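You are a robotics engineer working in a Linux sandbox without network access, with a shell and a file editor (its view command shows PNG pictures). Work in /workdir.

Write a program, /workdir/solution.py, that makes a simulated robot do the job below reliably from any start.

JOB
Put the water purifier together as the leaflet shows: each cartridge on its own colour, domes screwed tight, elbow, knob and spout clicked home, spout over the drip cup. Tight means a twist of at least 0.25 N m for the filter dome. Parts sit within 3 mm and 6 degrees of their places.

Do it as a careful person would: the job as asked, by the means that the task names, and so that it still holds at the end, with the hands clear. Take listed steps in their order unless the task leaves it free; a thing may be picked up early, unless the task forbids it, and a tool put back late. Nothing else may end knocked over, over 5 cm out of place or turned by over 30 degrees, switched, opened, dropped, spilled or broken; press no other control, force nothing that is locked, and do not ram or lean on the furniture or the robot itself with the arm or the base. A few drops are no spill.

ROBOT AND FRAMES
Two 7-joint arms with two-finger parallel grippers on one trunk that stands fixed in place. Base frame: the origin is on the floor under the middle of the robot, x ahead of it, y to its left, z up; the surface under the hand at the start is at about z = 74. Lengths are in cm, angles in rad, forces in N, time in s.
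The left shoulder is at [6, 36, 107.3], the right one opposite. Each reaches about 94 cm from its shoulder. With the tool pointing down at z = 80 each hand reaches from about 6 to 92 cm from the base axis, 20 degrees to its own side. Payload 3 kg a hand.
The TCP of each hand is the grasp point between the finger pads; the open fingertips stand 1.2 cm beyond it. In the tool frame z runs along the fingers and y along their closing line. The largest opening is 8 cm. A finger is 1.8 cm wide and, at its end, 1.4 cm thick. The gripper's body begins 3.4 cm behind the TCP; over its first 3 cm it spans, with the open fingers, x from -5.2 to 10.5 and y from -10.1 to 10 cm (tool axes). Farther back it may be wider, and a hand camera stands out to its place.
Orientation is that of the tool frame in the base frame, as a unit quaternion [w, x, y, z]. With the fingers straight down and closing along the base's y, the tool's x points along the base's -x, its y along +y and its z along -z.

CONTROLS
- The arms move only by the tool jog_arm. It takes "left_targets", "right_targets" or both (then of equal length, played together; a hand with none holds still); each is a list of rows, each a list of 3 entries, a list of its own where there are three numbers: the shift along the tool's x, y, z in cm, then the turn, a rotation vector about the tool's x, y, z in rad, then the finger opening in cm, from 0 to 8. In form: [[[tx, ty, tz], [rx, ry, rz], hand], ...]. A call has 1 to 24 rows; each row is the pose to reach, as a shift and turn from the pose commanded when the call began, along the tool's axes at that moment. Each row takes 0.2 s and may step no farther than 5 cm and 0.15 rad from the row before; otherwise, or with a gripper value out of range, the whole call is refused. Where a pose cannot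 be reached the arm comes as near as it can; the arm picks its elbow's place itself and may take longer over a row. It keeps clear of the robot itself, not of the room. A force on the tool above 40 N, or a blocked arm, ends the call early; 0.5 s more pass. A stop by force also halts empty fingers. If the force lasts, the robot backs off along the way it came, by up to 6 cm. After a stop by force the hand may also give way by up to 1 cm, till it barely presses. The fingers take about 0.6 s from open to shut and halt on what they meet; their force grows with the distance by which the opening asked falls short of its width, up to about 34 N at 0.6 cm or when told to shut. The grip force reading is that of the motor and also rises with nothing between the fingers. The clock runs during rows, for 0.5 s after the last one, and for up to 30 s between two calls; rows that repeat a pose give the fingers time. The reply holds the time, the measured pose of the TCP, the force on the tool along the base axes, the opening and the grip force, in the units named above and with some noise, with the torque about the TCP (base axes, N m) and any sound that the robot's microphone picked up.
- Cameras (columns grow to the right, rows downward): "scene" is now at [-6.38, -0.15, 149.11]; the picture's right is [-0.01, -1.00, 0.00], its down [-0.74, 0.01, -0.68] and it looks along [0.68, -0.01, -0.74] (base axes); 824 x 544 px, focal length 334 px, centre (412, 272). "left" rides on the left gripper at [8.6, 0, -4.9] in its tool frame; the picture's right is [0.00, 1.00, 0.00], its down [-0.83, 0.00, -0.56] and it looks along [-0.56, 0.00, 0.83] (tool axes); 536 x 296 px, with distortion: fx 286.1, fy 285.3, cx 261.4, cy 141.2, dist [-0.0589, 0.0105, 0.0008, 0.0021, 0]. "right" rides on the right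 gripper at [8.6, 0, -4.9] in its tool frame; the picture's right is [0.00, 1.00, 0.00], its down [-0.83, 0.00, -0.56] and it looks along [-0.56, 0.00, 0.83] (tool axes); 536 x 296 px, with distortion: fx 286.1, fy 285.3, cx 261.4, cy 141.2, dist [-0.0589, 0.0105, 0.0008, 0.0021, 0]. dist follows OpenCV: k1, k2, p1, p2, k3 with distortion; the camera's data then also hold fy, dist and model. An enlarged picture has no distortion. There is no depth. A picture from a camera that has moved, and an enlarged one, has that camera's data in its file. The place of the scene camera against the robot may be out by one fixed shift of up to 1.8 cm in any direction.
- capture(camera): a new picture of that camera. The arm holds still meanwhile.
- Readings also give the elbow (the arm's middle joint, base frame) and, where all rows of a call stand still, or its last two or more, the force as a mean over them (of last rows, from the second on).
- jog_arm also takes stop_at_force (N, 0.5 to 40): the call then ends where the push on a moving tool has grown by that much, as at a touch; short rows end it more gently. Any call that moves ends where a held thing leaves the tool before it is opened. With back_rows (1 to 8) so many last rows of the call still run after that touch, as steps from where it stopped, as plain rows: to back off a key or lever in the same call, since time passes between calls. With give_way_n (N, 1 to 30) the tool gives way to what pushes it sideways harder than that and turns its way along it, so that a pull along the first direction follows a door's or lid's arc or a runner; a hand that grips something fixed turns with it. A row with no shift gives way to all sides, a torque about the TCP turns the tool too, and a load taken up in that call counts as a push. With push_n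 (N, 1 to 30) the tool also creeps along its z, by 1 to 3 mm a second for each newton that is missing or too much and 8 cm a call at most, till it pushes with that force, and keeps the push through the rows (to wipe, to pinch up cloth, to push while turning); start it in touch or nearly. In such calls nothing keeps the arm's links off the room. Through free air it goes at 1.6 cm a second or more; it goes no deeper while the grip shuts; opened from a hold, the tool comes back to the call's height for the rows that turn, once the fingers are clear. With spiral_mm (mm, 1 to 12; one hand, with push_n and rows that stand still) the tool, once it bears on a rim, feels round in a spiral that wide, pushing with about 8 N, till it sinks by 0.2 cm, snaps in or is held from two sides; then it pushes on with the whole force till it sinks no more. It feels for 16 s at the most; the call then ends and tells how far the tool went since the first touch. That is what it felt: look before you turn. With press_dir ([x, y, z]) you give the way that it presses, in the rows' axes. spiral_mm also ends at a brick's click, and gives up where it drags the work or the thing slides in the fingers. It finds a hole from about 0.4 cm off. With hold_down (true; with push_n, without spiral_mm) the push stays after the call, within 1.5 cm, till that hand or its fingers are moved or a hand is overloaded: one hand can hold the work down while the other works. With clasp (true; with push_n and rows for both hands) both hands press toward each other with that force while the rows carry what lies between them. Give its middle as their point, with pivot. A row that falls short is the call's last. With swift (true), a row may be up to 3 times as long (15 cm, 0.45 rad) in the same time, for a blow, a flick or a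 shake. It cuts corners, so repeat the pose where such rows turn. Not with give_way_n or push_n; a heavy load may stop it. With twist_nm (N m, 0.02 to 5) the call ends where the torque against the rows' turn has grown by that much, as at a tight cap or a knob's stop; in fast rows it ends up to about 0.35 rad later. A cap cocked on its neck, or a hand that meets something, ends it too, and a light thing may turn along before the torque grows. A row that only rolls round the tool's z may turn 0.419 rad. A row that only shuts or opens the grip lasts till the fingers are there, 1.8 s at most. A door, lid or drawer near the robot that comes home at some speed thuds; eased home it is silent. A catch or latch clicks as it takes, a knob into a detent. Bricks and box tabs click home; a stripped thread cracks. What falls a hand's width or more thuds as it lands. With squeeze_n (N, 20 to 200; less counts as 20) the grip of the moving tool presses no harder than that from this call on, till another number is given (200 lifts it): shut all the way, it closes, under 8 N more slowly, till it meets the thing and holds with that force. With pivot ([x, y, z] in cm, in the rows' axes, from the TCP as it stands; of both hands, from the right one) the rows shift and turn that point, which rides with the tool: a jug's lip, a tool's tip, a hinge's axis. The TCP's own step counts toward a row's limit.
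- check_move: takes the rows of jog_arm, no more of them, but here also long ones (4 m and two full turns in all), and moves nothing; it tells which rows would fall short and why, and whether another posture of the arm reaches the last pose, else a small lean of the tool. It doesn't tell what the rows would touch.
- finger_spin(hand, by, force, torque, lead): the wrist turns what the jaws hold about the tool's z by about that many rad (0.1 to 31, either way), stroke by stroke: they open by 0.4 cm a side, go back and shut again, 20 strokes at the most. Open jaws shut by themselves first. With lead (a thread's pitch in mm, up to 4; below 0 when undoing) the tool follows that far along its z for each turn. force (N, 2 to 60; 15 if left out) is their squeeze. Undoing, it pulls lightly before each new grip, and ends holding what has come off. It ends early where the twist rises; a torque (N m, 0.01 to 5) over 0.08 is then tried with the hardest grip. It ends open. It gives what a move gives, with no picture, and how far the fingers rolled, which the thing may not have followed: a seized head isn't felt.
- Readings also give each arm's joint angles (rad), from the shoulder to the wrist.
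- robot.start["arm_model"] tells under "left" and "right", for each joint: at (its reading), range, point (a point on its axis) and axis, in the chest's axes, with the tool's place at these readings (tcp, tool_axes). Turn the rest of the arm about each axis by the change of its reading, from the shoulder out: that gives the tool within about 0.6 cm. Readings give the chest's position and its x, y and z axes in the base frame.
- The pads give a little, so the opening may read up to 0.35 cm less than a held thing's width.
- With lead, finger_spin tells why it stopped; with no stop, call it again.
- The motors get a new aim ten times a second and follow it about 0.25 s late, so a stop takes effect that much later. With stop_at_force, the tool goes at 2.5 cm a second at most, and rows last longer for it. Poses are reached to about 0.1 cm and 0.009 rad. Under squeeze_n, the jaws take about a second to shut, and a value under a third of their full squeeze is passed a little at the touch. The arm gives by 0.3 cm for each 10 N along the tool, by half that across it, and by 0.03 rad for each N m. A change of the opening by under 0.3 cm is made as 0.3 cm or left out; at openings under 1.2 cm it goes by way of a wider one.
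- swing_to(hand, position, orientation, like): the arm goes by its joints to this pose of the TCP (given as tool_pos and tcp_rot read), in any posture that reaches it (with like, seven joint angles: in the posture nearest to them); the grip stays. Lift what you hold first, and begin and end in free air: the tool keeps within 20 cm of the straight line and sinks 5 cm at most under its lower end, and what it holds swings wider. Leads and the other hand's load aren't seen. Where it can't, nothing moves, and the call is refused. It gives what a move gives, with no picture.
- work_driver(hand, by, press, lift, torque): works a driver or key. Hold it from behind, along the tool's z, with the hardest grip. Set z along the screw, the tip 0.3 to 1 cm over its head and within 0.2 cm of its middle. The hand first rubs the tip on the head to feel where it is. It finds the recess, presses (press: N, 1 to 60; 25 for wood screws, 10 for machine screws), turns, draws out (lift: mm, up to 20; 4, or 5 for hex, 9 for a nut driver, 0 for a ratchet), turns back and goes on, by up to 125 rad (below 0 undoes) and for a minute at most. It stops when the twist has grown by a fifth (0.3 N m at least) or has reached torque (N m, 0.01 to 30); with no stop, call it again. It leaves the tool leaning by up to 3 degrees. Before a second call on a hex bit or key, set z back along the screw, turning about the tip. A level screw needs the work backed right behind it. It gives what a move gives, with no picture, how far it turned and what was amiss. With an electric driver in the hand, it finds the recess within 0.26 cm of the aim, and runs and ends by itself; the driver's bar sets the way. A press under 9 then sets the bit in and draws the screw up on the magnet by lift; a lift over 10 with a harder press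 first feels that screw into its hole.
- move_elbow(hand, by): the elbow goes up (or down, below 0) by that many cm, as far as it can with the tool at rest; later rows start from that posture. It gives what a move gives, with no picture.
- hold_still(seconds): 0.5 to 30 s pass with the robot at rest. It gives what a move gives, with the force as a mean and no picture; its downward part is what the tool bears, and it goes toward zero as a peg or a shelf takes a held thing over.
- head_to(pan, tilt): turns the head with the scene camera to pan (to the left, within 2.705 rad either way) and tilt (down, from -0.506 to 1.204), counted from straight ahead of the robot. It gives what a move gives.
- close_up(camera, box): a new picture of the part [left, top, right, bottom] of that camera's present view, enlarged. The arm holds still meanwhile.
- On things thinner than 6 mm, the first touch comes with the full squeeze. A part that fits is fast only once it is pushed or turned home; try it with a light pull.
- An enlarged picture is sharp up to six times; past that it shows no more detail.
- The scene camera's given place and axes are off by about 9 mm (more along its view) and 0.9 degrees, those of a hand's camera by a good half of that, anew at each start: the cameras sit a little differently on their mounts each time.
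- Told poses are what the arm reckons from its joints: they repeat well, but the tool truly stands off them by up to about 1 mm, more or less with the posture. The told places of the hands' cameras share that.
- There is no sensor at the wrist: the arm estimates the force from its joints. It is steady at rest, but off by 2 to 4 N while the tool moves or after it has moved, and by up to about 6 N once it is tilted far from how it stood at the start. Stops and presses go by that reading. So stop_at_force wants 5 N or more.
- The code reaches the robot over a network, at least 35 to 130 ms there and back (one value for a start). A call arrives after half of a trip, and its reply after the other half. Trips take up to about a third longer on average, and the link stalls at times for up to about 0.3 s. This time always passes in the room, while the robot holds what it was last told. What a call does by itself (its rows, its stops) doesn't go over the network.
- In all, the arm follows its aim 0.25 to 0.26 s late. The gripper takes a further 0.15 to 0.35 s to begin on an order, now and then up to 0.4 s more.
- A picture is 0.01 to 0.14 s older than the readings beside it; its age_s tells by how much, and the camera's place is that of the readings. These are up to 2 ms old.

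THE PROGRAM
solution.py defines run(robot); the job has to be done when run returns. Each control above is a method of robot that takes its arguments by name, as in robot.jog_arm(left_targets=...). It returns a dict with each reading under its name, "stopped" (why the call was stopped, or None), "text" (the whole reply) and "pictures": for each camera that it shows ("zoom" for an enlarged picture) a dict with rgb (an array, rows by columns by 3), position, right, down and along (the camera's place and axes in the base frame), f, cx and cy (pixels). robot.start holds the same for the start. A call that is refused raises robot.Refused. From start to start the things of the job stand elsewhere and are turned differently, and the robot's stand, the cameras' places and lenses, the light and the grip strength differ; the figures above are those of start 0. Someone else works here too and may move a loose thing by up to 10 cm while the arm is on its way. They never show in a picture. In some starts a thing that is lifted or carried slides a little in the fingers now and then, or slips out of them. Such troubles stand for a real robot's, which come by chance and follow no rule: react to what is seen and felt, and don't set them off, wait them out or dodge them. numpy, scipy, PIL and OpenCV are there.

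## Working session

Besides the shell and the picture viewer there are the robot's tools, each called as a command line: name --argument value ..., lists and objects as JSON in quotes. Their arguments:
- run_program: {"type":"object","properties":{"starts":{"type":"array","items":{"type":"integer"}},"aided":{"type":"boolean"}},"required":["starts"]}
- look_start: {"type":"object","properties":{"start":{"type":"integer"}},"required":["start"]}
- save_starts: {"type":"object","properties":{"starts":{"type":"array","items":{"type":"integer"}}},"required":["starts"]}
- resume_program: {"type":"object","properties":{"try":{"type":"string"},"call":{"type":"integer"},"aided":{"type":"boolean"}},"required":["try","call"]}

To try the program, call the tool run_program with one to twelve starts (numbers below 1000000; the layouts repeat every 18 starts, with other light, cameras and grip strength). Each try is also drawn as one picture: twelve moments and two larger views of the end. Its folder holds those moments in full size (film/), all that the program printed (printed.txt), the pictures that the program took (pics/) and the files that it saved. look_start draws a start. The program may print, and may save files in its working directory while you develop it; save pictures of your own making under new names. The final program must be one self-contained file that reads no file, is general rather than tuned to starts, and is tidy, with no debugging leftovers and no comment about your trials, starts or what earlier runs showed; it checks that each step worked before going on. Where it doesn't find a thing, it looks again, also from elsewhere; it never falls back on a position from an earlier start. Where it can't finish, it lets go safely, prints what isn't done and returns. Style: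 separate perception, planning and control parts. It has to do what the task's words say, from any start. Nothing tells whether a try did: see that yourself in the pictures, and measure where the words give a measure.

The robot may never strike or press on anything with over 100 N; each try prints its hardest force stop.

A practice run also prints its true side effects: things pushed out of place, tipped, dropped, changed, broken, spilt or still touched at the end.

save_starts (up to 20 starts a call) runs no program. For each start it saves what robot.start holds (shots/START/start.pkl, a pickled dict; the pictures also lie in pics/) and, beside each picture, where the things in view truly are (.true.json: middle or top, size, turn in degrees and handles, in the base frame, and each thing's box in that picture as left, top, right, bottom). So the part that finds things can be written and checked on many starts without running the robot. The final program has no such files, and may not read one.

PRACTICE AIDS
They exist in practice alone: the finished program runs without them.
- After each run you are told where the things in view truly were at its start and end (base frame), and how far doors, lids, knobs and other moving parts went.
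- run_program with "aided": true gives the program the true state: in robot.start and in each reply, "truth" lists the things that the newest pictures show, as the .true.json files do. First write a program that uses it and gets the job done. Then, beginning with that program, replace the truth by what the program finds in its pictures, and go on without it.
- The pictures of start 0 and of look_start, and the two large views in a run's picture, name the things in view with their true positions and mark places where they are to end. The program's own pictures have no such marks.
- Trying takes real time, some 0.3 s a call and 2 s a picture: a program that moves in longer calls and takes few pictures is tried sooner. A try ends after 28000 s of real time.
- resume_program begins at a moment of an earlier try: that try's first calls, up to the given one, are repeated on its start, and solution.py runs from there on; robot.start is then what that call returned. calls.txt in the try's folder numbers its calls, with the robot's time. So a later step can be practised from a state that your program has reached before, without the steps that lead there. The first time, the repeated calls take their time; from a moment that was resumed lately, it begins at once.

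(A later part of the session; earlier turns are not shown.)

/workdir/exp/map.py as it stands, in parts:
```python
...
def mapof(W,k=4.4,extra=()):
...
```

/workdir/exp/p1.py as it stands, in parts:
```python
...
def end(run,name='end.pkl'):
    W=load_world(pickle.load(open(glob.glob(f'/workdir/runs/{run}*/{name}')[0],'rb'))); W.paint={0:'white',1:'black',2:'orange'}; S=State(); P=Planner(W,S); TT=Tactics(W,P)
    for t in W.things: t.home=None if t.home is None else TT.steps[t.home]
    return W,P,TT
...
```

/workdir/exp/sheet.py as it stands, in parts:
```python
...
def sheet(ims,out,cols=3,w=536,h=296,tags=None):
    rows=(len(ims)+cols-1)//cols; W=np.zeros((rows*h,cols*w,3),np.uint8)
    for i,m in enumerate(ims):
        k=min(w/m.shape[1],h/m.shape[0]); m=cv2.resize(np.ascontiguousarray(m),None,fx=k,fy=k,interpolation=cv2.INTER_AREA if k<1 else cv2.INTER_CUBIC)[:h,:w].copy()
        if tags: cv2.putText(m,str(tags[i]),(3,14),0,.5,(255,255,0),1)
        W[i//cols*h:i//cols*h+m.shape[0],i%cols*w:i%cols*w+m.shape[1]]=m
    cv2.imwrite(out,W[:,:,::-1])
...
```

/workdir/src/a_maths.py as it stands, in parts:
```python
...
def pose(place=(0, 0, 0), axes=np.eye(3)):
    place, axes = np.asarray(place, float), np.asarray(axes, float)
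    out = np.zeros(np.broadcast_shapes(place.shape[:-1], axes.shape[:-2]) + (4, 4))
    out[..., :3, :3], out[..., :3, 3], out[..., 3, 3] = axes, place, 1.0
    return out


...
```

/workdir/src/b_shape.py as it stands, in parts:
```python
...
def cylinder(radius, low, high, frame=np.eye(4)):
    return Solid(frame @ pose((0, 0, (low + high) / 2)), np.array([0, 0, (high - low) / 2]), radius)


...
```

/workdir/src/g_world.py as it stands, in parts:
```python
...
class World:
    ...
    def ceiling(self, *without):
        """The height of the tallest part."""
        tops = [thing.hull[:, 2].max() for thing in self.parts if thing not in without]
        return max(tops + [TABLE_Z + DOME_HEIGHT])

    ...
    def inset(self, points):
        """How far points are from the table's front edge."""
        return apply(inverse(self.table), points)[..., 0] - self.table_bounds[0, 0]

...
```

View /workdir/runs/050_start152/film.png

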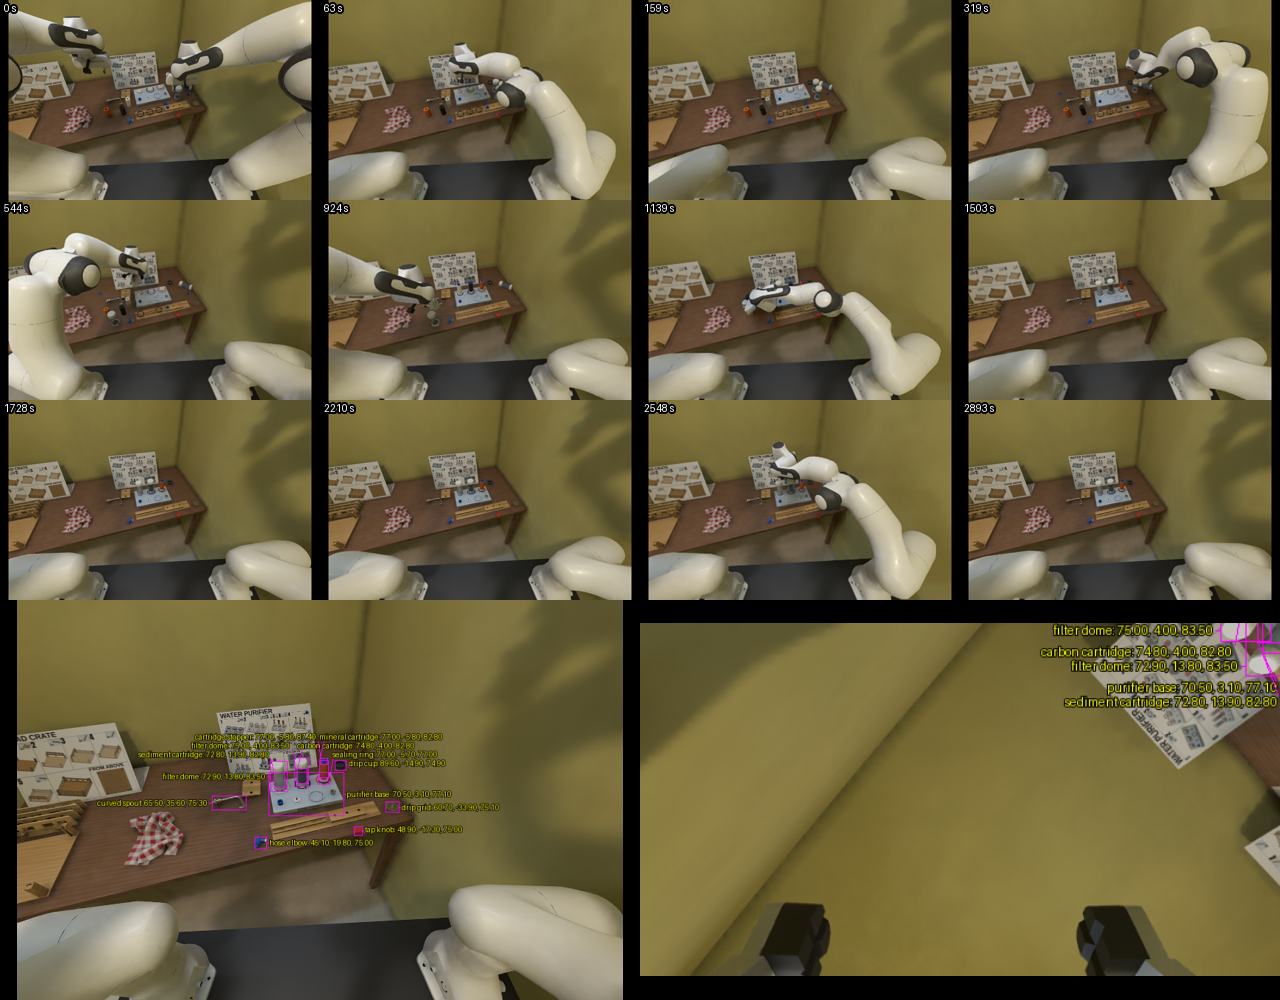

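```bash
cd /workdir; sed -n 230,315p src/h_plan.py; cat src/h_tactics.py
```

```text
        return []

    def free_shifts(self, thing):
        """Shifts of the part by direction and length, and which of them it can make."""
        obstacles = self.world.obstacles(thing)
        across = unit(np.cross(thing.pose[:3, 2], EZ)) if thing.rolls else self.world.table[:3, 0]
        ways = apply(spin(np.arange(0, 12, 3 if thing.rolls else 1) * np.pi / 6), across)
        shifts = ways[:, None] * np.array([1.5, 3, 4.5, 6, 8, 10, 13, 16])[:8 if thing.rolls else 6, None]
        room = gaps(apply(pose(shifts), thing.hull), 0.0, obstacles).min(-1)
        least = min(0.3, gaps(thing.hull, 0.0, obstacles).min() - 0.1)
        return shifts, np.logical_and.accumulate((room > least) & (self.world.inset(thing.centre + shifts) > 3), 1)

    def ways_out(self, thing):
        """The shifts over the table by which the part gets to where it can be picked, each with a cost."""
        shifts, free = self.free_shifts(thing)
        costs = np.full(free.shape, np.inf)
        costs[free] = [min((pick.cost for pick in picks), default=np.inf)
                       for picks in self.visits(thing, pose(shifts[free]) @ thing.pose, thing.kind.grips, every=2)]
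        costs += (0.7 if thing.rolls else 0.3) * norm(shifts)
        return [(costs[way].min(), shifts[way, costs[way].argmin()]) for way in np.argsort(costs.min(1))[:4]
                if np.isfinite(costs[way].min())]

    def tiptoes(self, point):
        """Poses of the tool, turned and leaning in many ways, with the fingertips' lowest edge at a point."""
        leans = spin(np.radians([0, 15, -15, 22, -22, 30, -30, -35, 45, 55, 62]), EY)
        headings = pose(point, self.world.walls[0].frame[:3, :3]) @ spin(np.arange(24) * np.pi / 12)
        turns = headings[:, None] @ leans @ DOWN
        corners = np.multiply.outer(-0.9 * np.sign(np.round(turns[..., 2, 0], 3)), EX) + 1.2 * EZ
        return (turns @ pose(-corners)).reshape(-1, 4, 4)

    def draws(self, thing):
        """The moves that take a part over the table toward where it can be picked.

        What rolls is rolled under the shut fingertips; anything else is pinched between them and dragged.
        Where neither will do, the part is shoved from behind.
        """
        moves = []
        for cost, shift in self.ways_out(thing) if np.ptp(thing.hull[:, 2]) < 6.5 else ():
            plumb = thing.core - 0.6 * thing.rolls * unit(shift) + np.arange(8, 0, -0.02)[:, None] * EZ
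            top = plumb[np.argmax(gaps(plumb, 0.0, thing.solids) < 0)]
            if thing.rolls and abs(unit(shift) @ thing.pose[:3, 2]) < 0.5:
                tools = self.tiptoes(top + 0.5 * EZ)
                moves += self.slides(thing, tools, [SHUT] * len(tools), STROKE * unit(shift), cost, "stroke")
            for bite in () if thing.rolls else np.unique(np.minimum((1.3, 0.7), top[2] - TABLE_Z - 0.15)):
                tools, grips = self.pinches(thing, self.tiptoes(top - bite * EZ))
                moves += self.slides(thing, tools, grips, shift, cost - bite, "drag")
            moves += self.shoves(thing, min(norm(shift), 6) * unit(shift), cost + 6)
        return moves

    def shoves(self, thing, shift, cost=0.0):
        """The moves that shift a part by pushing it from behind with the shut fingertips."""
        way, low, high = unit(shift), thing.hull[:, 2].min(), thing.hull[:, 2].max()
        heights = np.unique(np.maximum([thing.core[2] - 0.5, high - 0.9], low + 0.25))
        tools = np.vstack([self.tiptoes((*thing.core[:2], height)) for height in heights])
        nearing, fingers = pose(np.arange(-10, 0, 0.25)[:, None, None] * way) @ tools, gripper_balls(0.0)[:FINGERS]
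        touches = gaps(apply(nearing, fingers[:, :3]), fingers[:, 3], thing.solids).min(-1) < 0
        tools = (pose(-RUN_UP * way) @ nearing[touches.argmax(0), np.arange(len(tools))])[touches.any(0)]
        return self.slides(thing, tools, [SHUT] * len(tools), shift + RUN_UP * way, cost, "shove") if len(tools) else []

    def nudges(self, thing):
        """Short shoves away from what stands round the part, for when no better place for it is known."""
        shifts, free = self.free_shifts(thing)
        shifts = shifts[np.arange(len(shifts)), free[:, 1].astype(int)][free[:, 0]]
        room = gaps(thing.centre + 4 * EZ + 2 * shifts, 0.0, self.world.obstacles(thing))
        return [move for shift, gap in zip(shifts, room) for move in self.shoves(thing, shift, FAR - gap - norm(shift))]

    def wipes(self, ring, neck):
        """The moves that wipe a ring off the top of the neck on which it hangs, so that it falls round it."""
        way = unit((neck - apply(ring.pose, 2 * EZ)) * (1, 1, 0))
        tools = self.tiptoes(neck + 1.75 * way + (RING_WALL + 0.5) * EZ)
        shift = (norm((neck - ring.centre)[:2]) + 0.6) * way
        return self.slides(ring, tools, [SHUT] * len(tools), shift, 0.0, "stroke")

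    def pinches(self, thing, tools):
        """The poses shifted along their closing lines till the part is in the middle, and the grips round it."""
        points = apply(inverse(tools), thing.hull)
        near = np.abs(points[..., 0]) < np.abs(points[..., 0]).min(1, keepdims=True) + 2.2
        low, high = np.where(near, points[..., 1], np.inf).min(1), np.where(near, points[..., 1], -np.inf).max(1)
        grips = [SHUT._replace(width=width, opening=min(width + 1.3, 8.0), back=2.0) for width in high - low]
        return tools @ pose(np.outer((low + high) / 2, EY)), grips

    def slides(self, thing, tools, grips, shift, cost, skill):
        """For each hand the best move that begins at one of the tool's poses and shifts the part so."""
        parts, onward, moves = np.tile(thing.pose, (len(tools), 1, 1)), pose(shift), []
        costs = cost + sum(weight * self.hand_costs(thing, gone @ parts, gone @ tools, grips)
                           for gone, weight in ((np.eye(4), 1.0), (pose(shift / 2), 0.1), (onward, 0.4)))
# ======================================================================================
# Planning: the leaflet's steps, and which part to move next
# ======================================================================================

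# A step: the part's pose on the base when it is let go, how far it sinks after that, how deep it
# reaches into its seat, the skill that takes it home, and the step whose part is its seat, if the base is not.
Step = namedtuple("Step", "kind place sink depth fasten seat", defaults=[None])


def leaflet_steps(paint):
    cup = Step(CUP, CUP_RIM, 0, 0.5, "settle")
    return [*(Step(RING, neck, neck[2, 3] - DECK, 0.6, "settle") for neck in NECKS),
            *(Step(CARTRIDGES[paint[index]], neck, 0, 1.6, "push") for index, neck in enumerate(NECKS)),
            *(Step(STOPPER, raised(neck, CARTRIDGE_HEIGHT), 0, 1.0, "push") for neck in NECKS),
            *(Step(DOME, neck, DOME_SINK, CARTRIDGE_HEIGHT + 1.7, "screw") for neck in NECKS),
            Step(KNOB, KNOB_STEM, 0, 1.1, "click"),
            Step(ELBOW, ELBOW_SOCKET @ spin(np.pi), 0, 1.2, "click"),
            cup, Step(GRID, raised(CUP_RIM, CUP_HEIGHT - GRID_STEP), 0, GRID_STEP, "settle", cup),
            Step(SPOUT, SPOUT_SOCKET @ spin(np.pi), 0, 1.2, "click")]


def best_of(moves):
    return min(filter(None, moves), key=lambda move: move.cost, default=None)


def dearer(move, extra):
    return move and move._replace(cost=move.cost + extra)


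class Tactics:
    """Keeps to the order of the steps, and makes room where the parts lie too close for the hand."""

    def __init__(self, world, planner):
        self.world, self.planner, self.steps = world, planner, leaflet_steps(world.paint)
        self.safe = {}             # where parts lie that can wait there for their turn
        self.stuck = {}            # during which step there was no way to put a part aside

    def part_of(self, step):
        return next((part for part in self.world.parts if part.home is step), None)

    def open_steps(self):
        return [step for step in self.steps if not self.part_of(step)]

    def loose(self, *kinds):
        return [part for part in self.world.all_of(*kinds or KIT) if not part.home]

    def astray(self, part):
        """Whether a loose part lies on the base."""
        return distances(self.world.the(BASE).solids[0], np.array([*part.centre[:2], TABLE_Z + 1])) < 0

    def lodged(self, part, place):
        """Whether a loose part stands at a place in its seat, or only a little above it."""
        offset = misplacement(part.kind.shape, part.pose, place)
        return norm(offset[:2]) < 0.4 and offset[2] < 0.6 and norm(offset[3:]) < 0.09

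    def hanging(self, step, goal):
        """The loose parts of the step's kind that lie over its seat."""
        return [part for part in self.loose(step.kind) if norm(part.centre[:2] - goal.rest[:2, 3]) < 2]

    def fixed(self):
        return [thing for thing in self.world.things if thing.home or thing.kind not in KIT]

    def goal_of(self, step):
        base = self.world.the(BASE)
        release = base.pose @ step.place
        return Berth(release, raised(release, -step.sink), self.part_of(step.seat) if step.seat else base, step.depth)

    def outlook(self, part, reserved=()):
        """A planner for the time when the part's turn comes at the latest; it keeps off the reserved places."""
        steps = self.open_steps()
        turn = max(index for index, step in enumerate(steps) if step.kind is part.kind)
        fitted = [Thing(step.kind, self.goal_of(step).rest) for step in steps[:turn]]
        margins = [solid._replace(radius=solid.radius + 0.5) for thing in fitted for solid in thing.solids]
        return self.planner.among(self.fixed() + fitted + [part], [*margins, *reserved])

    def clearing(self, part, options, pinned=(), reserved=(), stuck=()):
        """The best of a planner's options for the part, or else a move that takes a loose part out of their way."""
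        kept, blockers = self.fixed() + [part, *pinned, *stuck], []
        if move := best_of(options(self.planner, part)):
            return move
        wanted = best_of(options(self.planner.among(kept), part))
        if not wanted or len(pinned) > 1:
            return None
        others = [other for other in self.loose() if other not in kept and norm(other.centre - part.centre) < 35]
        others.sort(key=lambda other: (bool(self.planner.picks(other)), -norm(other.centre - part.centre)))
        for other in others:
            move = best_of(options(self.planner.among(kept + [other]), part))
            (kept if move else blockers).append(other)
            wanted = move or wanted
        move = best_of(self.aside(other, (*pinned, part), [*reserved, *self.planner.footprint(wanted)])
                       for other in blockers)
        if blockers and not move:
            return self.clearing(part, options, pinned, reserved, (*stuck, *blockers))
        return dearer(move, 8 * len(blockers))

    def room_for(self, part, pinned=(), reserved=()):
        """A move that helps a hand to get at the part: another part goes aside, or this one is drawn out."""
        if self.planner.picks(part):
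            return None
        move = self.clearing(part, Planner.lifts, pinned, reserved)
        if move and move.cost < 30:
            return move
        return best_of([move, dearer(self.clearing(part, Planner.draws, pinned, reserved), 20)])

    def aside(self, part, pinned=(), reserved=()):
        """A move toward putting the part where it can wait for its turn."""
        later = self.outlook(part, reserved)
        for step in reversed(self.open_steps()):
            if step.kind is part.kind and (move := self.planner.transfer(part, self.goal_of(step), later)):
                return move
        return self.room_for(part, pinned, reserved)

    def endangered(self, part):
        """Whether the growing purifier will keep the hand from the part."""
        if norm(self.safe.get(part, np.inf) - part.centre) < 0.5:
            return False
        if self.astray(part):
            return True
        later = self.outlook(part)
        if later.picks(part) or (not self.planner.among(self.fixed() + [part]).picks(part) and later.draws(part)):
            self.safe[part] = part.centre
            return False
        return True

    def next_move(self, step, goal):
        """The next move toward the step's goal; None if there is none."""
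        if step.kind is RING:
            wipes = [move for ring in self.hanging(step, goal)
                     for move in self.planner.wipes(ring, goal.release[:3, 3])]
            if move := best_of(wipes) or self.clearing(self.world.the(BASE), Planner.hauls):
                return move
        for part in self.loose():
            if part.kind is not step.kind and self.stuck.get(part) is not step and self.endangered(part):
                if move := self.aside(part):
                    return move
                self.stuck[part] = step
        for astray in (True, False):
            parts = [part for part in self.loose(step.kind) if self.astray(part) == astray]
            transfers = [self.planner.transfer(part, goal) for part in parts]
            if move := best_of(transfers) or best_of(map(self.room_for, parts)):
                return move
        return best_of(self.clearing(part, Planner.nudges)
                       for part in self.loose(step.kind) if not self.planner.picks(part))
```

```bash
cd /workdir; cat exp/p1.py | head -60; cat exp/map.py | head -50; cat exp/mc.py | head -120; cat exp/mcall.sh
```

```text
"offline planner test on the surveyed worlds"
from data import *
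KINDS={k.name:k for k in KIT+[BASE,BOARD,BLOCK,LEAFLET]}
class State:
    def __init__(s): s.arms=ARMS; s.loads={h:None for h in HANDS}; s.busy_hand='right'; s.q={h:PARKED.copy() for h in HANDS}
    def posture(s,h): return s.q[h]
def world_of(n):
    d=pickle.load(open(f'/workdir/exp/world{n}.pkl','rb')); W=World(); W.doubt=0
    W.things=[Thing(KINDS[k],T) for k,T in d['things']]; W.table=d['table']; W.table_bounds=d['bounds']; W.walls=[Solid(*s) for s in d['walls']]; W.clutter=[Solid(*s) for s in d['clutter']]
    return W
def lean(T): return int(np.degrees(np.arccos(np.clip(-T[2,2],-1,1))))
def test(n,stop=None,noise=0):
    W=world_of(n); W.paint={0:'white',1:'black',2:'orange'}; S=State(); P=Planner(W,S); TT=Tactics(W,P); out=[]; t0=time.time(); N=0
    rng=np.random.default_rng(noise)
    for t in W.parts:
        if noise: t.pose=nudged(t.pose,np.r_[rng.normal(size=2)*.08,0,0,0,rng.normal()*.01],t.centre)
    for i,k in enumerate(W.missing()): W.things.append(Thing(k,W.the(BASE).pose@pose((-12-8*i,-25.5,0))@k.rests[0]))
    for si,step in enumerate(TT.steps):
        s=step.kind.name[-5:]+':'; plain=True
        for k in range(16):
            goal=TT.goal_of(step); m=TT.next_move(step,goal)
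            if m is None:
                t=[t for t in TT.loose() if t.kind is step.kind][0]; plain=False
                if stop and stop in t.kind.name: return W,P,TT,t,goal
                s+='FAIL(picks %d ends %d at %s tilt %d)'%(len(P.picks(t)),len(P.visits(t,goal.release[None],[g for g in t.kind.grips if g.final])[0]),t.centre.round(),180-lean(t.pose)); break
            if os.environ.get('V'): print('%.0f'%(time.time()-t0),step.kind.name,'|',m.thing.kind.name,m.thing.centre.round(),m.berth.rest[:3,3].round(),'%.0f'%m.cost,m.visit.grip is TIPS,flush=True)
            t,pick,b=m.thing,m.visit,m.berth; N+=1; S.q[pick.hand]=pick.posture; S.busy_hand=pick.hand
            if t.kind is not step.kind: s+='[%s]'%t.kind.name[-5:]; plain=False
            if k==0: s+='%.0f'%m.cost
            if pick.grip is TIPS:
                s+='~%d'%lean(pick.tool); t.pose=blend(t.pose,b.rest,[.5 if t.kind is DOME else .9])[0]; plain=False; continue
            if t.kind is BASE: s+='HAUL%.1f'%norm(b.rest[:3,3]-t.pose[:3,3]); W.move(t,b.rest); continue
            s+='%s%d%s'%(pick.hand[0],lean(pick.tool),'' if b is goal else 'H' if b.seat else 'T')
            if pick.cost>6: s+='!%.0f'%pick.cost; plain=False
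            if b is goal: break
            t.pose=b.rest
        else: s+='LOOP'; plain=False; t=[t for t in TT.loose() if t.kind is step.kind][0]
        t.pose=goal.rest; t.home=step
        if not plain or k>2: out.append(s)
    print(n,'%.0fs %d moves'%(time.time()-t0,N),' '.join(out),flush=True)
def load_world(d):
    W=World(); W.doubt=0
    W.things=[Thing(KINDS[k],T) for k,T in d['things']]; W.table=d['table']; W.table_bounds=d['bounds']; W.walls=[Solid(*s) for s in d['walls']]; W.clutter=[Solid(*s) for s in d['clutter']]
    for t,h in zip(W.things,d.get('homes',[])): t.home=h
    return W
def load_view(run,n):
    d=pickle.load(open(glob.glob(f'/workdir/runs/{run}*/v/{n:03d}.pkl')[0],'rb')); d['rgb']=cv2.imdecode(d['jpg'],1); cam=Camera(); cam.mount_error=d['mount']; cam.table_tone=d['tone']
    S=State(); S.q=d['q']; W=load_world(d['world']); return View(d,cam,body_of(d,d['cam'])),W,S,d
def end(run,name='end.pkl'):
    W=load_world(pickle.load(open(glob.glob(f'/workdir/runs/{run}*/{name}')[0],'rb'))); W.paint={0:'white',1:'black',2:'orange'}; S=State(); P=Planner(W,S); TT=Tactics(W,P)
    for t in W.things: t.home=None if t.home is None else TT.steps[t.home]
    return W,P,TT
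def nm(t): return '%s%s'%(t.kind.name[-5:],t.centre[:2].round().astype(int).tolist())
def trace():
    depth=[0]
    for cls,name in ((Tactics,'clearing'),(Tactics,'aside'),(Planner,'transfer'),(Planner,'draws')):
        def wrap(f,name=name):
            def g(self,part,*a,**k):
                t0=time.time(); print('  '*depth[0]+name,nm(part),getattr(a[0],'__name__','') if a else ''); depth[0]+=1; r=f(self,part,*a,**k); depth[0]-=1
                print('  '*depth[0]+'->',(len(r) if isinstance(r,list) else r and (nm(r.thing),round(r.cost,1))),'%.0fs'%(time.time()-t0)); return r
from p1 import *
COL={'dome':(200,200,255),'ring':(90,90,90),'cartridge':(255,160,0),'stopper':(0,80,255),'knob':(255,0,0),'elbow':(0,255,255),'cup':(255,0,255),'grid':(0,255,0),'spout':(255,255,0),'base':(130,130,130),'board':(150,110,60),'block':(150,110,60),'leaflet':(255,255,255)}
def mapof(W,k=4.4,extra=()):
    im=np.zeros((int(100*k),int(135*k),3),np.uint8)
    px=lambda P:np.stack([(55-P[:,1])*k,(112-P[:,0])*k],1).astype(np.int32)
    def poly(s,c,fill=True):
        h=cv2.convexHull(px(hull_points(s) if s.half[2] else s.frame[:3,3]+s.radius*apply(spin(np.arange(12)*.52),EX)))
        cv2.fillConvexPoly(im,h,c) if fill else cv2.polylines(im,[h],True,c)
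    for s in W.walls: poly(s,(60,60,0))
    for s in W.clutter: poly(s,(90,0,0))
    cv2.polylines(im,[px(apply(W.table,np.array([(W.table_bounds[i,0],W.table_bounds[j,1],0) for i,j in((0,0),(0,1),(1,1),(1,0))])))],True,(80,160,80))
    for t in sorted(W.things,key=lambda t:t.kind in KIT):
        for s in t.solids: poly(s,COL[t.kind.name.split()[-1]],t.kind is not LEAFLET)
        if t.kind is DOME: cv2.circle(im,tuple(px(apply(t.pose,np.array([[0,0,11.]])))[0]),4,(255,0,0),-1)
        if t.kind is BASE:
            for p in px(apply(t.pose,np.array([n[:3,3] for n in NECKS]))): cv2.circle(im,tuple(p),int(2.7*k),(255,255,255))
    for s in extra: poly(s,(255,255,255),False)
    for y in(36,-36): cv2.circle(im,tuple(px(np.array([[14.,y,0]]))[0]),5,(255,255,255))
    return im
if __name__=='__main__':
    ns=eval(sys.argv[1]); sheet([mapof(world_of(n)) for n in ns],'/workdir/pics/s.png',3,594,440,tags=list(ns))
"Monte-Carlo of the tactics: mc.py layouts seeds ; seed 0 = no troubles"
from p1 import *
def free(W,t,T,g=0.2):
    h=apply(T,t.kind.shape.hull); return gaps(h,0.,W.obstacles(t)).min()>g and W.inset(h).min()>0.5 and not (abs((l:=apply(inverse(W.the(LEAFLET).pose),h))[:,0]).min()<22 and l[:,2].min()<0) and all(gaps(o.hull,0.,carried(T,t.kind.shape.solids)).min()>g for o in W.parts if o is not t)
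def mc(n,seed,given=None):
    W=world_of(n); W.paint={0:'white',1:'black',2:'orange'}; S=State(); P=Planner(W,S); TT=Tactics(W,P); out=[]; t0=time.time(); N=0; worst=0
    rng=np.random.default_rng(seed*100+n)
    if n==1: W.things+=[Thing(GRID,pose((20.2,-61.3,74))),Thing(STOPPER,pose((21,-44,74))@STOPPER.rests[0])]
    for i,k in enumerate(W.missing()): W.things.append(Thing(k,W.the(BASE).pose@pose((-12-8*i,-25.5,0))@k.rests[0]))
    W.clutter=[b for b in W.clutter if min(distances(b,t.centre) for t in W.parts)>1]
    if seed:
        for t in W.parts: t.pose=nudged(t.pose,np.r_[rng.normal(size=2)*.12,0,0,0,rng.normal()*.015],t.centre)
        W.walls[0]=W.walls[0]._replace(frame=W.walls[0].frame@pose((0,rng.normal()*.2,0)))
    ev={rng.integers(0,17):'move',rng.integers(0,17):'move',rng.integers(0,17):'drop'} if seed else {}
    if given: W,P,TT=given; S=P.state; ev={}; first=TT.open_steps()[0]
    for si,step in enumerate(TT.steps):
        if given and step is not first: continue
        s=step.kind.name[-5:]+':'; plain=True
        if si in ev:
            t=TT.loose(step.kind)[0] if rng.random()<.7 or ev[si]=='drop' else TT.loose()[rng.integers(len(TT.loose()))]
            for _ in range(200):
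                if ev[si]=='move': a=rng.random()*6.3; T=pose(rng.uniform(4,10)*np.array([np.cos(a),np.sin(a),0]))@t.pose; T=raised(T,74-apply(T,t.kind.shape.hull)[:,2].min())
                else: c=t.centre+rng.random()*(W.the(BASE).centre-t.centre)+rng.normal(size=3)*7; T=pose((*c[:2],74))@spin(rng.random()*6.3)@t.kind.rests[rng.integers(len(t.kind.rests))]
                if free(W,t,T) and not (ev[si]=='move' and t.kind.plug and abs(t.pose[2,2])>.9): t.pose=T; s+='(%s %s)'%(ev[si],t.kind.name[-5:]); break
        for k in range(20):
            goal=TT.goal_of(step); t1=time.time(); m=TT.next_move(step,goal); worst=max(worst,time.time()-t1)
            if m is None or k==19:
                t=TT.loose(step.kind)[0]; plain=False
                if not given: pickle.dump(dict(things=[(x.kind.name,x.pose) for x in W.things],homes=[x.home and [y is x.home for y in TT.steps].index(True) for x in W.things],table=W.table,bounds=W.table_bounds,walls=[tuple(x) for x in W.walls],clutter=[tuple(x) for x in W.clutter]),open(f'/workdir/runs/mc/{n}_{seed}_{si}.pkl','wb'))
                s+='%s#%d(picks %d ends %d at %s tilt %d)'%('LOOP' if m else 'FAIL',si,len(P.picks(t)),len(P.visits(t,goal.release[None],[g for g in t.kind.grips if g.final])[0]),t.centre.round(),180-lean(t.pose)); break
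            t,pick,b=m.thing,m.visit,m.berth; N+=1; S.q[pick.hand]=pick.posture; S.busy_hand=pick.hand
            if t.kind is not step.kind: s+='[%s]'%t.kind.name[-5:]; plain=False
            if m.skill=='stroke': s+='~%d'%lean(pick.tool); t.pose=blend(t.pose,b.rest,[rng.uniform(.35,.7)])[0]; plain=False; P.failed.append(pick.tool); continue
            if m.skill in ('drag','shove'): s+=m.skill.upper()+'%d/%.0f'%(lean(pick.tool),norm(b.rest[:3,3]-t.pose[:3,3])); t.pose=b.rest; plain=False; continue
            if t.kind is BASE: s+='HAUL%.1f'%norm(b.rest[:3,3]-t.pose[:3,3]); W.move(t,b.rest); continue
            s+='%s%d%s'%(pick.hand[0],lean(pick.tool),'' if b is goal else 'H' if b.seat else 'T')
            if b is goal: break
            t.pose=b.rest
        t.pose=goal.rest; t.home=step
        if not plain or k>2 or given: out.append(s)
    print(n,seed,'%.0fs max%.0f %dm'%(time.time()-t0,worst,N),' '.join(out),flush=True)
if __name__=='__main__':
    os.makedirs('/workdir/runs/mc',exist_ok=True)
    if sys.argv[1]=='again':
        for f in sorted(glob.glob('/workdir/runs/mc/*.pkl'))[int(sys.argv[2])::2]: print(f[17:],end=' '); mc(0,0,end('mc',f.split('/')[-1]))
        sys.exit()
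    for seed in eval(sys.argv[2]):
        for n in eval(sys.argv[1]): mc(n,seed)
export OMP_NUM_THREADS=1 OPENBLAS_NUM_THREADS=1; cd /workdir/exp
python3 mc.py "range(0,18,2)" "$1" > /tmp/a.txt 2>&1 &
python3 mc.py "range(1,18,2)" "$1" > /tmp/b.txt 2>&1; wait; cat /tmp/a.txt /tmp/b.txt
```

```bash
cd /workdir; ./exp/t <<'EOF'
from map import *
W,P,TT=end('050_start152','world.pkl')
print(W.inset(np.array([44.4,30.2,74])), W.table_bounds, W.table[:3,3], W.ceiling())
ims=[mapof(W,extra=[cylinder(3,0,1,pose((44.4,30.2,74)))])]
W2,P2,T2=end('042_start140','world.pkl')
ims.append(mapof(W2))
sheet(ims,'/workdir/pics/s.png',2,594,440)
EOF
grep -n -E "PLAN|SETBACK" runs/042_start140/log.txt | cut -c1-200 | head -24; grep -n "def ceiling" -A12 src/g_world.py; grep -n "def slab" -A8 src/g_world.py;  grep -n "def inset" -A8 src/g_world.py
```

```text
8.056025401529595 [[ 42.25 -53.25]
 [111.75  75.5 ]] [ 0.  0. 74.] 86.42479024481437
107: 409 PLAN sealing ring | sealing ring 2.2 right grip 0 lean 0 carry goal clock 173.8
136: 481 PLAN sealing ring | sealing ring 2.2 right grip 3 lean 1 carry goal clock 208.7
165: 554 PLAN sealing ring | sealing ring 2.9 right grip 3 lean 1 carry goal clock 243.4
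194: 633 PLAN white cartridge | white cartridge 0.9 right grip 0 lean 1 carry goal clock 280.8
223: 704 PLAN black cartridge | black cartridge 0.8 right grip 0 lean 0 carry goal clock 317.0
252: 778 PLAN orange cartridge | orange cartridge 1.0 right grip 0 lean 0 carry goal clock 354.9
281: 884 PLAN stopper | stopper 1.5 right grip 0 lean 0 carry goal clock 402.7
312:1021 PLAN stopper | stopper 2.0 right grip 1 lean 20 carry goal clock 463.7
343:1155 PLAN stopper | stopper 11.0 right grip 15 lean 31 carry ([47.4, 1.8, 75.0], None) clock 522.1
365:1230 PLAN stopper | stopper 1.6 right grip 2 lean 23 carry goal clock 564.0
396:1368 PLAN filter dome | filter dome 8.2 right grip 8 lean 34 carry ([45.3, 3.7, 74.0], None) clock 617.4
419:1488 PLAN filter dome | filter dome 0.9 right grip 0 lean 0 carry goal clock 674.3
497:1939 PLAN filter dome | filter dome 11.4 right grip 12 lean 1 carry ([55.1, -3.8, 76.8], None) clock 814.4
518:2036 PLAN filter dome | filter dome 5.8 right grip 6 lean 46 carry ([45.3, 3.7, 74.0], None) clock 860.4
530:2085 SETBACK the right hand did not get where it should (stopped in row 8 (right hand): the held thing left the tool; the commanded pose is now the measured one)
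686:2589 PLAN filter dome | filter dome 11.7 right grip 12 lean 1 carry ([56.7, -51.8, 76.8], None) clock 1119.9
708:2676 PLAN filter dome | filter dome 6.2 right grip 7 lean 31 carry ([53.3, -50.1, 74.0], None) clock 1164.8
731:2761 PLAN filter dome | filter dome 0.8 right grip 0 lean 0 carry goal clock 1203.2
807:3207 SETBACK no filter dome can be seen
946:3597 SETBACK no filter dome can be seen
1079:3961 SETBACK no filter dome can be seen
1219:4384 SETBACK no filter dome can be seen
1358:4724 SETBACK no filter dome can be seen
1502:5151 SETBACK no filter dome can be seen
104:    def ceiling(self, *without):
105-        """The height of the tallest part."""
106-        tops = [thing.hull[:, 2].max() for thing in self.parts if thing not in without]
107-        return max(tops + [TABLE_Z + DOME_HEIGHT])
108-
109-    def holes(self):
110-        return [(thing, thing.pose @ hole) for kind, holes in ((BOARD, BOARD_HOLES), (BLOCK, BLOCK_HOLES))
111-                for thing in self.all_of(kind) for hole in holes]
112-
113-    def perches(self, kind, step):
114-        """The poses in which a part of the kind stands in a hole or hangs on a neck, turned in such steps."""
115-        spins = spin(np.arange(0, 2 * np.pi, step))
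116-        if kind is RING:
100:    def slab(self, *without):
101-        """The table with the room that parts may take up on it."""
102-        return self.table_top(self.ceiling(*without) - TABLE_Z)
103-
104-    def ceiling(self, *without):
105-        """The height of the tallest part."""
106-        tops = [thing.hull[:, 2].max() for thing in self.parts if thing not in without]
107-        return max(tops + [TABLE_Z + DOME_HEIGHT])
108-
124:    def inset(self, points):
125-        """How far points are from the table's front edge."""
126-        return apply(inverse(self.table), points)[..., 0] - self.table_bounds[0, 0]
127-
128-    def overlap(self, kind, frames, *without):
129-        """How deep the inside of a part at these poses reaches into the known things."""
130-        inside = [solid.frame[:3, 3] for solid in kind.shape.solids if solid.frame[2, 3] > 0]
131-        points = apply(frames, kind.shape.hull if kind is RING else np.array(inside))
132-        depths = [-distances(solid, points).min(-1) for solid in self.solids(*without)]
```

```bash
cd /workdir; cat src/k_skills.py src/l_job.py
```

```text
# ======================================================================================
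# Control: picking, placing and fastening
# ======================================================================================

HOVER = 1.0                      # height over a seat at which a part is lined up with it
FIRM_PUSHES = (26.0, 33.0)       # N
TIGHT = 0.4                      # N m; the 0.25 that a dome needs, and a margin
MOST_STROKES = 60


class Skills:
    """What one hand does with one part. Each skill checks its result, and raises a Setback if that is wrong."""

    def __init__(self, rig, world, planner, sight):
        self.rig, self.world, self.planner, self.sight = rig, world, planner, sight
        self.last_visit = None

    # ---- Coming and going ----

    def approach(self, visit, thing, height, target):
        """Takes the hand through the air and, if its target is still there, down till it is that high over a visit."""
        rig, planner, hand = self.rig, self.planner, visit.hand
        self.last_visit, way = visit, planner.way_down(hand, visit)
        entry = rig.arms[hand].follow(paced(way[::-1], 3.0), visit.posture)[0][-1]
        rig.travel(planner, hand, entry, lambda posture: planner.can_follow(hand, way, posture, thing))
        if not planner.can_follow(hand, way, rig.posture(hand), thing):
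            raise Setback(f"the {hand} arm cannot come down from where it is")
        if target:
            self.sight.confirm(hand, target)
        if not rig.loads[hand]:
            rig.openings[hand] = visit.grip.opening
        rig.move(hand, [*way[:2], raised(way[2], height)], CAREFUL)

    def withdraw(self, hand, back=0.0):
        """Backs the hand off along its fingers, and raises it over the parts."""
        rig = self.rig
        start = backed(rig.aims[hand], back)
        above, entry = self.planner.aloft(start, self.planner.swept_balls(hand))
        rig.move(hand, [start, raised(start, min(1.5, above[2, 3] - start[2, 3]))], 0.6)
        rig.move(hand, [above, entry], 2.5)
        self.last_visit = None

    # ---- Picking ----

    def reach_for(self, visit, thing):
        rig, hand = self.rig, visit.hand
        self.approach(visit, thing, 3.0, thing)
        self.sight.confirm(hand, thing)
        rig.lead(hand, [backed(visit.tool, visit.grip.back), visit.tool], 0.4, stop_at_force=TOUCH)
        if rig.miss(hand, visit.tool) > 0.3:
            raise Setback(f"the fingers met something on their way to the {thing.kind.name}")

    def grasp(self, visit, thing):
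        self.reach_for(visit, thing)
        self.rig.set_fingers(visit.hand, 0.0, squeeze_n=thing.kind.squeeze)
        if not self.rig.holds(visit.hand, visit.grip):
            raise Setback(f"the fingers missed the {thing.kind.name}")
        self.rig.loads[visit.hand] = Load(thing, visit.grip, inverse(visit.tool) @ unspun(visit.part, thing.pose))

    def pick(self, visit, thing):
        self.grasp(visit, thing)
        self.withdraw(visit.hand)
        self.rig.heard = ""
        self.sight.measure_load(visit.hand)
        self.sight.watch(visit.hand)

    # ---- Drawing things over the table ----

    def stroke(self, visit, thing, berth):
        """Sets the shut fingertips on the part and strokes it toward the berth; it goes about half as far."""
        rig, hand = self.rig, visit.hand
        self.approach(visit, thing, 1.5, thing)
        if rig.feel(hand, raised(visit.tool, -1.3), 5.0) < -1.15:
            raise Setback(f"the fingertips missed the {thing.kind.name}")
        rig.rub(hand, berth.rest @ inverse(thing.pose) @ rig.aims[hand], 6.0)
        thing.pose = blend(thing.pose, berth.rest, [0.55])[0]
        self.planner.failed.append(visit.tool)
        self.withdraw(hand)

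    def shove(self, visit, thing, berth):
        """Sets the shut fingertips down behind the part and pushes it toward the berth, as far as it goes easily."""
        rig, hand, shift = self.rig, visit.hand, (berth.rest - thing.pose)[:3, 3]
        self.reach_for(visit, thing)
        rig.lead(hand, [pose(shift) @ visit.tool], 0.25, stop_at_force=TOUCH)
        gone = (rig.tool(hand) - visit.tool)[:3, 3] @ unit(shift)
        onward = pose(max(gone - RUN_UP, 0) * unit(shift))
        thing.pose = onward @ thing.pose
        self.planner.failed.append(visit.tool)
        rig.lead(hand, [onward @ visit.tool], 0.4)
        self.withdraw(hand)

    def drag(self, visit, thing, berth):
        """Pinches the part lightly, however it comes to lie between the fingers, and drags it to the berth."""
        rig, hand = self.rig, visit.hand
        self.reach_for(visit, thing)
        rig.set_fingers(hand, 0.0, squeeze_n=20)
        end = berth.rest @ inverse(thing.pose) @ visit.tool
        if rig.width(hand) < 0.3 or not rig.lead(hand, [end], 0.4, stop_at_force=15.0):
            raise Setback(f"the {thing.kind.name} does not come along")
        thing.pose = berth.rest
        rig.set_fingers(hand, visit.grip.opening)
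        self.withdraw(hand, visit.grip.back)

    def haul(self, visit, base, berth):
        """Draws the base over the table by one of its necks."""
        rig, hand = self.rig, visit.hand
        self.grasp(visit, base)
        try:
            rig.lead(hand, [berth.rest @ inverse(base.pose) @ visit.tool], 0.2, stop_at_force=30.0)
        finally:
            self.let_go(hand, rig.tool(hand), berth)
        self.sight.measure_base(hand, 1.0)

    # ---- Placing ----

    def line_up(self, hand, place, seat, height):
        """Brings the load exactly over a place on its seat; returns the tool's pose that puts it there."""
        rig = self.rig
        if not self.sight.measure_load(hand) and seat:
            raise Setback(f"the {rig.loads[hand].thing.kind.name} has slid in the fingers")
        if seat:
            self.sight.measure_seat(hand, seat, (seat.pose @ place)[:3, 3])
        load, target = rig.loads[hand], seat.pose @ place if seat else place
        if load.thing.kind.shape.fold > 1:
            target = unspun(target, rig.tool(hand) @ load.frame)
        tool = target @ inverse(load.frame)
        rig.trim(hand, raised(tool, height))
        return tool

    def lower(self, visit, berth):
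        """Lowers the load till it touches its berth, and makes sure that it has gone in."""
        rig, hand, seat = self.rig, visit.hand, berth.seat
        thing, entry = rig.loads[hand].thing, min(berth.depth, 1.6)
        place, inside = inverse(seat.pose) @ visit.part if seat else visit.part, max(0.3, entry - 0.3) if seat else 0.8
        self.approach(visit, thing, berth.depth + HOVER + (0.5 if seat else 1.5), seat)
        tool = self.line_up(hand, place, seat, berth.depth + HOVER)
        if berth.depth > entry:
            if rig.feel(hand, raised(tool, HOVER), stride=0.4) > 0.3:
                raise Setback(f"the {thing.kind.name} does not pass over what is under it")
            tool = self.line_up(hand, place, seat, HOVER)
        for attempt in range(3):
            if rig.feel(hand, raised(tool, -0.1)) >= inside and attempt and seat:
                rig.rub(hand, rig.aims[hand], TOUCH, spiral_mm=4)
                tool = raised(rig.tool(hand), -rig.height_over(hand, tool))
            say('left %.2f' % rig.height_over(hand, tool), (rig.tool(hand) - tool)[:2, 3].round(2))  # DEV
            rig.check_load(hand)
            may_stick = attempt and thing.kind is STOPPER        # it would pull its cartridge up with it
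            if rig.height_over(hand, tool) < (entry + 0.3 if may_stick else inside):
                return tool
            rig.move(hand, [raised(tool, entry + HOVER)], 0.6)
            tool = self.line_up(hand, place, seat, entry + HOVER)
        raise Setback(f"the {thing.kind.name} does not go in")

    def deliver(self, hand, berths):
        """Lowers the load into the best of the berths; returns the tool's pose there, and that berth."""
        visit, berth = self.planner.placing(hand, berths) if berths else (None, None)
        if visit is None:
            raise Setback(f"the {self.rig.loads[hand].thing.kind.name} cannot be put there as it is held")
        return self.lower(visit, berth), berth

    def centre(self, hand, tool, berth):
        """Shifts the load, and with it a seat that has play, to the berth's middle; returns the tool's pose there."""
        shift = pose((berth.release - tool @ self.rig.loads[hand].frame)[:3, 3] * (1, 1, 0))
        self.rig.lead(hand, [shift @ tool], 0.2, stop_at_force=TOUCH)
        self.world.move(berth.seat, shift @ berth.seat.pose)
        return shift @ tool

    def let_go(self, hand, tool, berth):
        """Leaves the load, which has been brought to its berth by that pose of the tool."""
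        rig = self.rig
        (thing, grip, frame), rig.loads[hand] = rig.loads[hand], None
        self.world.move(thing, berth.rest @ inverse(berth.release) @ tool @ frame)
        rig.set_fingers(hand, grip.opening)
        self.withdraw(hand, grip.back)

    def carry(self, visit, thing, berth):
        self.pick(visit, thing)
        self.let_go(visit.hand, *self.deliver(visit.hand, [berth]))

    def put_down(self, hand):
        """Leaves the load on a free part of the table, or failing that on whatever is under it."""
        rig, planner, thing = self.rig, self.planner, self.rig.loads[hand].thing
        for berths in (planner.berths(thing, [[hand]], False), planner.berths(thing, [[hand]], True),
                       planner.makeshifts(hand)):
            try:
                tool, berth = self.deliver(hand, berths)
                break
            except Setback:
                self.withdraw(hand)
        else:
            rig.feel(hand, raised(rig.aims[hand], TABLE_Z - rig.aims[hand][2, 3]), stride=0.5)
            tool, berth = rig.tool(hand), Berth(np.eye(4), np.eye(4))
        self.let_go(hand, tool, berth)

    # ---- Fastening; each tells whether the load is home ----

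    def settle(self, hand, tool):
        return self.rig.height_over(hand, tool) < 0.3

    def push(self, hand, tool):
        for force, gap in zip(FIRM_PUSHES, (0.08, 0.2)):
            if self.rig.height_over(hand, tool) > gap:
                self.rig.press(hand, tool, force)
        return self.settle(hand, tool)

    def click(self, hand, tool):
        for force in FIRM_PUSHES:
            if "snap" not in self.rig.heard:
                self.rig.press(hand, tool, force)
        return "snap" in self.rig.heard

    def screw(self, hand, tool):
        """A dome that gets tight before it is down sits askew or on something, and is undone again."""
        rig, load = self.rig, self.rig.loads[hand]
        rig.feel(hand, raised(rig.aims[hand], -0.6))
        due = min(DOME_SINK + rig.height_over(hand, tool), THREAD)
        upright = unspun(pose((*(tool @ load.frame)[:2, 3], rig.tool(hand)[2, 3])) @ DOWN, rig.tool(hand))
        sunk, tight = self.wind(hand, upright, due + 0.4)
        say('screwed %.2f of %.2f' % (sunk, due), tight)  # DEV
        if tight and sunk > due - 0.25:
            return True
        self.wind(hand, raised(upright, -sunk), -THREAD)
        return False

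    def wind(self, hand, upright, depth):
        """Turns the load stroke by stroke till it has sunk or risen so far, or is tight; returns both findings."""
        rig, sunk, inward, stiff = self.rig, 0.0, depth > 0, False
        first, last = sorted(self.planner.roll_range(hand, upright), reverse=not inward)
        for _ in range(MOST_STROKES):
            rig.loosen_grip(hand)
            rig.roll(hand, first - rig.roll_from(hand, upright))
            rig.trim(hand, raised(upright, -sunk) @ spin(first))
            if stiff and self.tighten(hand):
                return sunk, True
            rig.set_fingers(hand, 0.0, squeeze_n=20 if inward else 200)
            rig.check_load(hand)
            gripped = rig.tool(hand)
            easy = rig.roll(hand, last - rig.roll_from(hand, upright), LEAD, twist_nm=TIGHT if inward else 5.0)
            sunk += LEAD * (rig.roll_from(hand, upright) - first)
            upright = pose(((gripped + rig.tool(hand)) / 2 - upright)[:3, 3] * (1, 1, 0)) @ upright  # the axis as felt
            stiff = inward and (not easy or sunk > depth - 0.35)
            if abs(sunk) > abs(depth):
                break
        return sunk, False

    def tighten(self, hand):
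        """Twists the load in tiny steps and lets go; tells whether it came to resist as a tight dome does.

        The torque reading drifts, so the twist is taken as what the reading loses when the fingers open.
        """
        rig, idle = self.rig, self.rig.twist(hand)
        rig.set_fingers(hand, 0.0, squeeze_n=200)
        for _ in range(24):
            if rig.twist(hand) < idle + 1.4 * TIGHT:
                rig.roll(hand, 0.016)
        held = rig.twist(hand)
        rig.loosen_grip(hand)
        say('twist %.2f' % (held - rig.twist(hand)), idle, held)  # DEV
        return held - rig.twist(hand) > TIGHT

    # ---- After a setback ----

    def unseat(self, hand):
        """Lifts the load out of its seat if a light pull will do; tells whether it did."""
        rig, start = self.rig, self.rig.aims[hand]
        loose = rig.lead(hand, [raised(start, 1.5)], 0.2, stop_at_force=TOUCH)
        if not loose:
            rig.lead(hand, [start], 0.2)
        return loose

    def recover(self):
        """Gets both hands up in the air, and empty."""
        rig, hand, back = self.rig, self.rig.busy_hand, 0.0
        if hand is None:
            return
        if self.last_visit:
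            self.planner.failed.append(self.last_visit.tool)
            back = self.last_visit.grip.back * (rig.miss(hand, self.last_visit.tool) < 3)
        if load := rig.loads[hand]:
            rig.set_fingers(hand, 0.0)
            width, load.thing.score = rig.width(hand), 0.0
            rig.loads[hand] = load._replace(grip=load.grip._replace(width=width)) if width > 0.2 else None
            if not rig.loads[hand]:
                self.world.things.remove(load.thing)
        if not rig.loads[hand] and rig.openings[hand] < 1:
            rig.set_fingers(hand, min(rig.width(hand) + 1.3, 8.0))
        self.withdraw(hand, 0.0 if rig.loads[hand] else back)
        if rig.loads[hand]:
            self.put_down(hand)
# ======================================================================================
# The job: the leaflet's steps, one after the other
# ======================================================================================

PATIENCE = 7               # setbacks that one step may suffer
MOST_MOVES = 24            # moves that one step may take


class Job:
    def __init__(self, robot):
        self.rig, self.world = Rig(robot), World()
        DEVLOG['world'], DEVLOG['job'] = self.world, self  # DEV
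        self.planner = Planner(self.world, self.rig)
        self.sight = Sight(self.rig, self.world, self.planner)
        self.skills = Skills(self.rig, self.world, self.planner, self.sight)
        self.tactics = None

    def measured_move(self, step, goal):
        """The next move, planned after a close look at the part that it concerns."""
        measured = [self.world.the(BASE)]
        while True:
            move = self.tactics.next_move(step, goal)
            things = [move.thing] if move else self.tactics.loose(step.kind)
            thing = next((thing for thing in things if thing not in measured), None)
            if thing is None and move is None:
                raise Setback(f"no {step.kind.name} can be " + ("taken to its place" if things else "seen"))
            if thing is None:
                return move
            self.sight.refresh(thing, move and move.visit)
            measured.append(thing)

    def advance(self, step):
        """Makes one move toward the step's end."""
        goal = self.tactics.goal_of(step)
        for part in self.tactics.hanging(step, goal) if step.fasten == "settle" else ():
            self.sight.refresh(part, None)
            if self.tactics.lodged(part, goal.rest):
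                part.pose = goal.rest
                if self.sits(part, step):
                    return
        move = self.measured_move(step, goal)
        log_plan(step, *move[:4], goal, move.skill)  # DEV
        if move.berth is goal:
            self.fit(step, move.thing, move.visit, goal)
        else:
            getattr(self.skills, move.skill)(move.visit, move.thing, move.berth)

    def sits(self, part, step):
        """Counts the step as done by the part if a close look bears that out."""
        part.home, part.score = step, 0.0
        self.sight.check_seat(part)
        return part.home is step

    def fit(self, step, part, visit, goal):
        """Brings the part to its seat unless it is in it already, takes it home, and checks that it sits there."""
        skills, hand = self.skills, visit.hand
        lodged = step.fasten != "settle" and self.tactics.lodged(part, goal.release)
        if lodged:
            skills.grasp(visit, part)
            tool = raised(visit.tool, goal.release[2, 3] - visit.part[2, 3])
        else:
            skills.pick(visit, part)
            tool, _ = skills.deliver(hand, [goal])
            if step.seat:
                tool = skills.centre(hand, tool, self.tactics.goal_of(step))
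        try:
            home = getattr(skills, step.fasten)(hand, tool)
            home = home or (lodged and skills.settle(hand, raised(tool, -step.sink)))
        except Setback:
            home = lodged = False
        say('home', home, 'left %.2f' % self.rig.height_over(hand, tool))  # DEV
        if lodged and not home and skills.unseat(hand):
            self.world.doubt_all_under(part)
            raise Setback(f"the {part.kind.name} does not go home, and is taken out again")
        skills.let_go(hand, tool, goal)
        if not (home and self.sits(part, step)):
            raise Setback(f"the {part.kind.name} is not home")

    def look_round(self):
        """Surveys the table; if that fails, again with the head turned aside."""
        pan, tilt = self.rig.readings["head pan, tilt"]
        for aside in (0.0, -0.25, 0.25):
            try:
                if aside:
                    self.rig.call("head_to", pan=pan + aside, tilt=tilt)
                self.sight.survey()
                self.tactics = Tactics(self.world, self.planner)
                snapshot(self, 'world.pkl')  # DEV
                return
            except Setback as setback:
                print(f"Setback: {setback}.")

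    def assemble(self):
        """Works through the steps, and ends with a look at the whole. After a setback it takes stock first."""
        moves, setbacks, reviewed, shaken = Counter(), Counter(), False, False
        while self.tactics.open_steps() or not reviewed:
            step = next(iter(self.tactics.open_steps()), None)
            if setbacks[id(step)] > PATIENCE or moves[id(step)] > MOST_MOVES:
                return
            try:
                if shaken or step is None:
                    self.skills.recover()
                    self.sight.review(step)
                    reviewed, shaken = True, False
                else:
                    reviewed = False
                    moves[id(step)] += 1
                    self.advance(step)
            except Exception as setback:
                print(f"Setback: {setback}.")
                log_setback(setback)  # DEV
                setbacks[id(step)] += 1
                shaken = True

    def leave(self):
        """Lets go of everything, takes the hands clear, and tells what is not done."""
        for action in (self.skills.recover, lambda: self.rig.park(self.planner)):
            try:
                action()
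            except Setback as setback:
                print(f"Setback: {setback}.")
        if self.tactics is None:
            print("Nothing is done: the purifier's base could not be measured.")
        elif self.tactics.open_steps():
            print("Not fitted:", ", ".join(step.kind.name for step in self.tactics.open_steps()) + ".")
        else:
            print("The purifier is put together.")


def run(robot):
    job = Job(robot)
    try:
        job.look_round()
        if job.tactics:
            job.assemble()
    finally:
        job.leave()
        log_end(job)  # DEV
```

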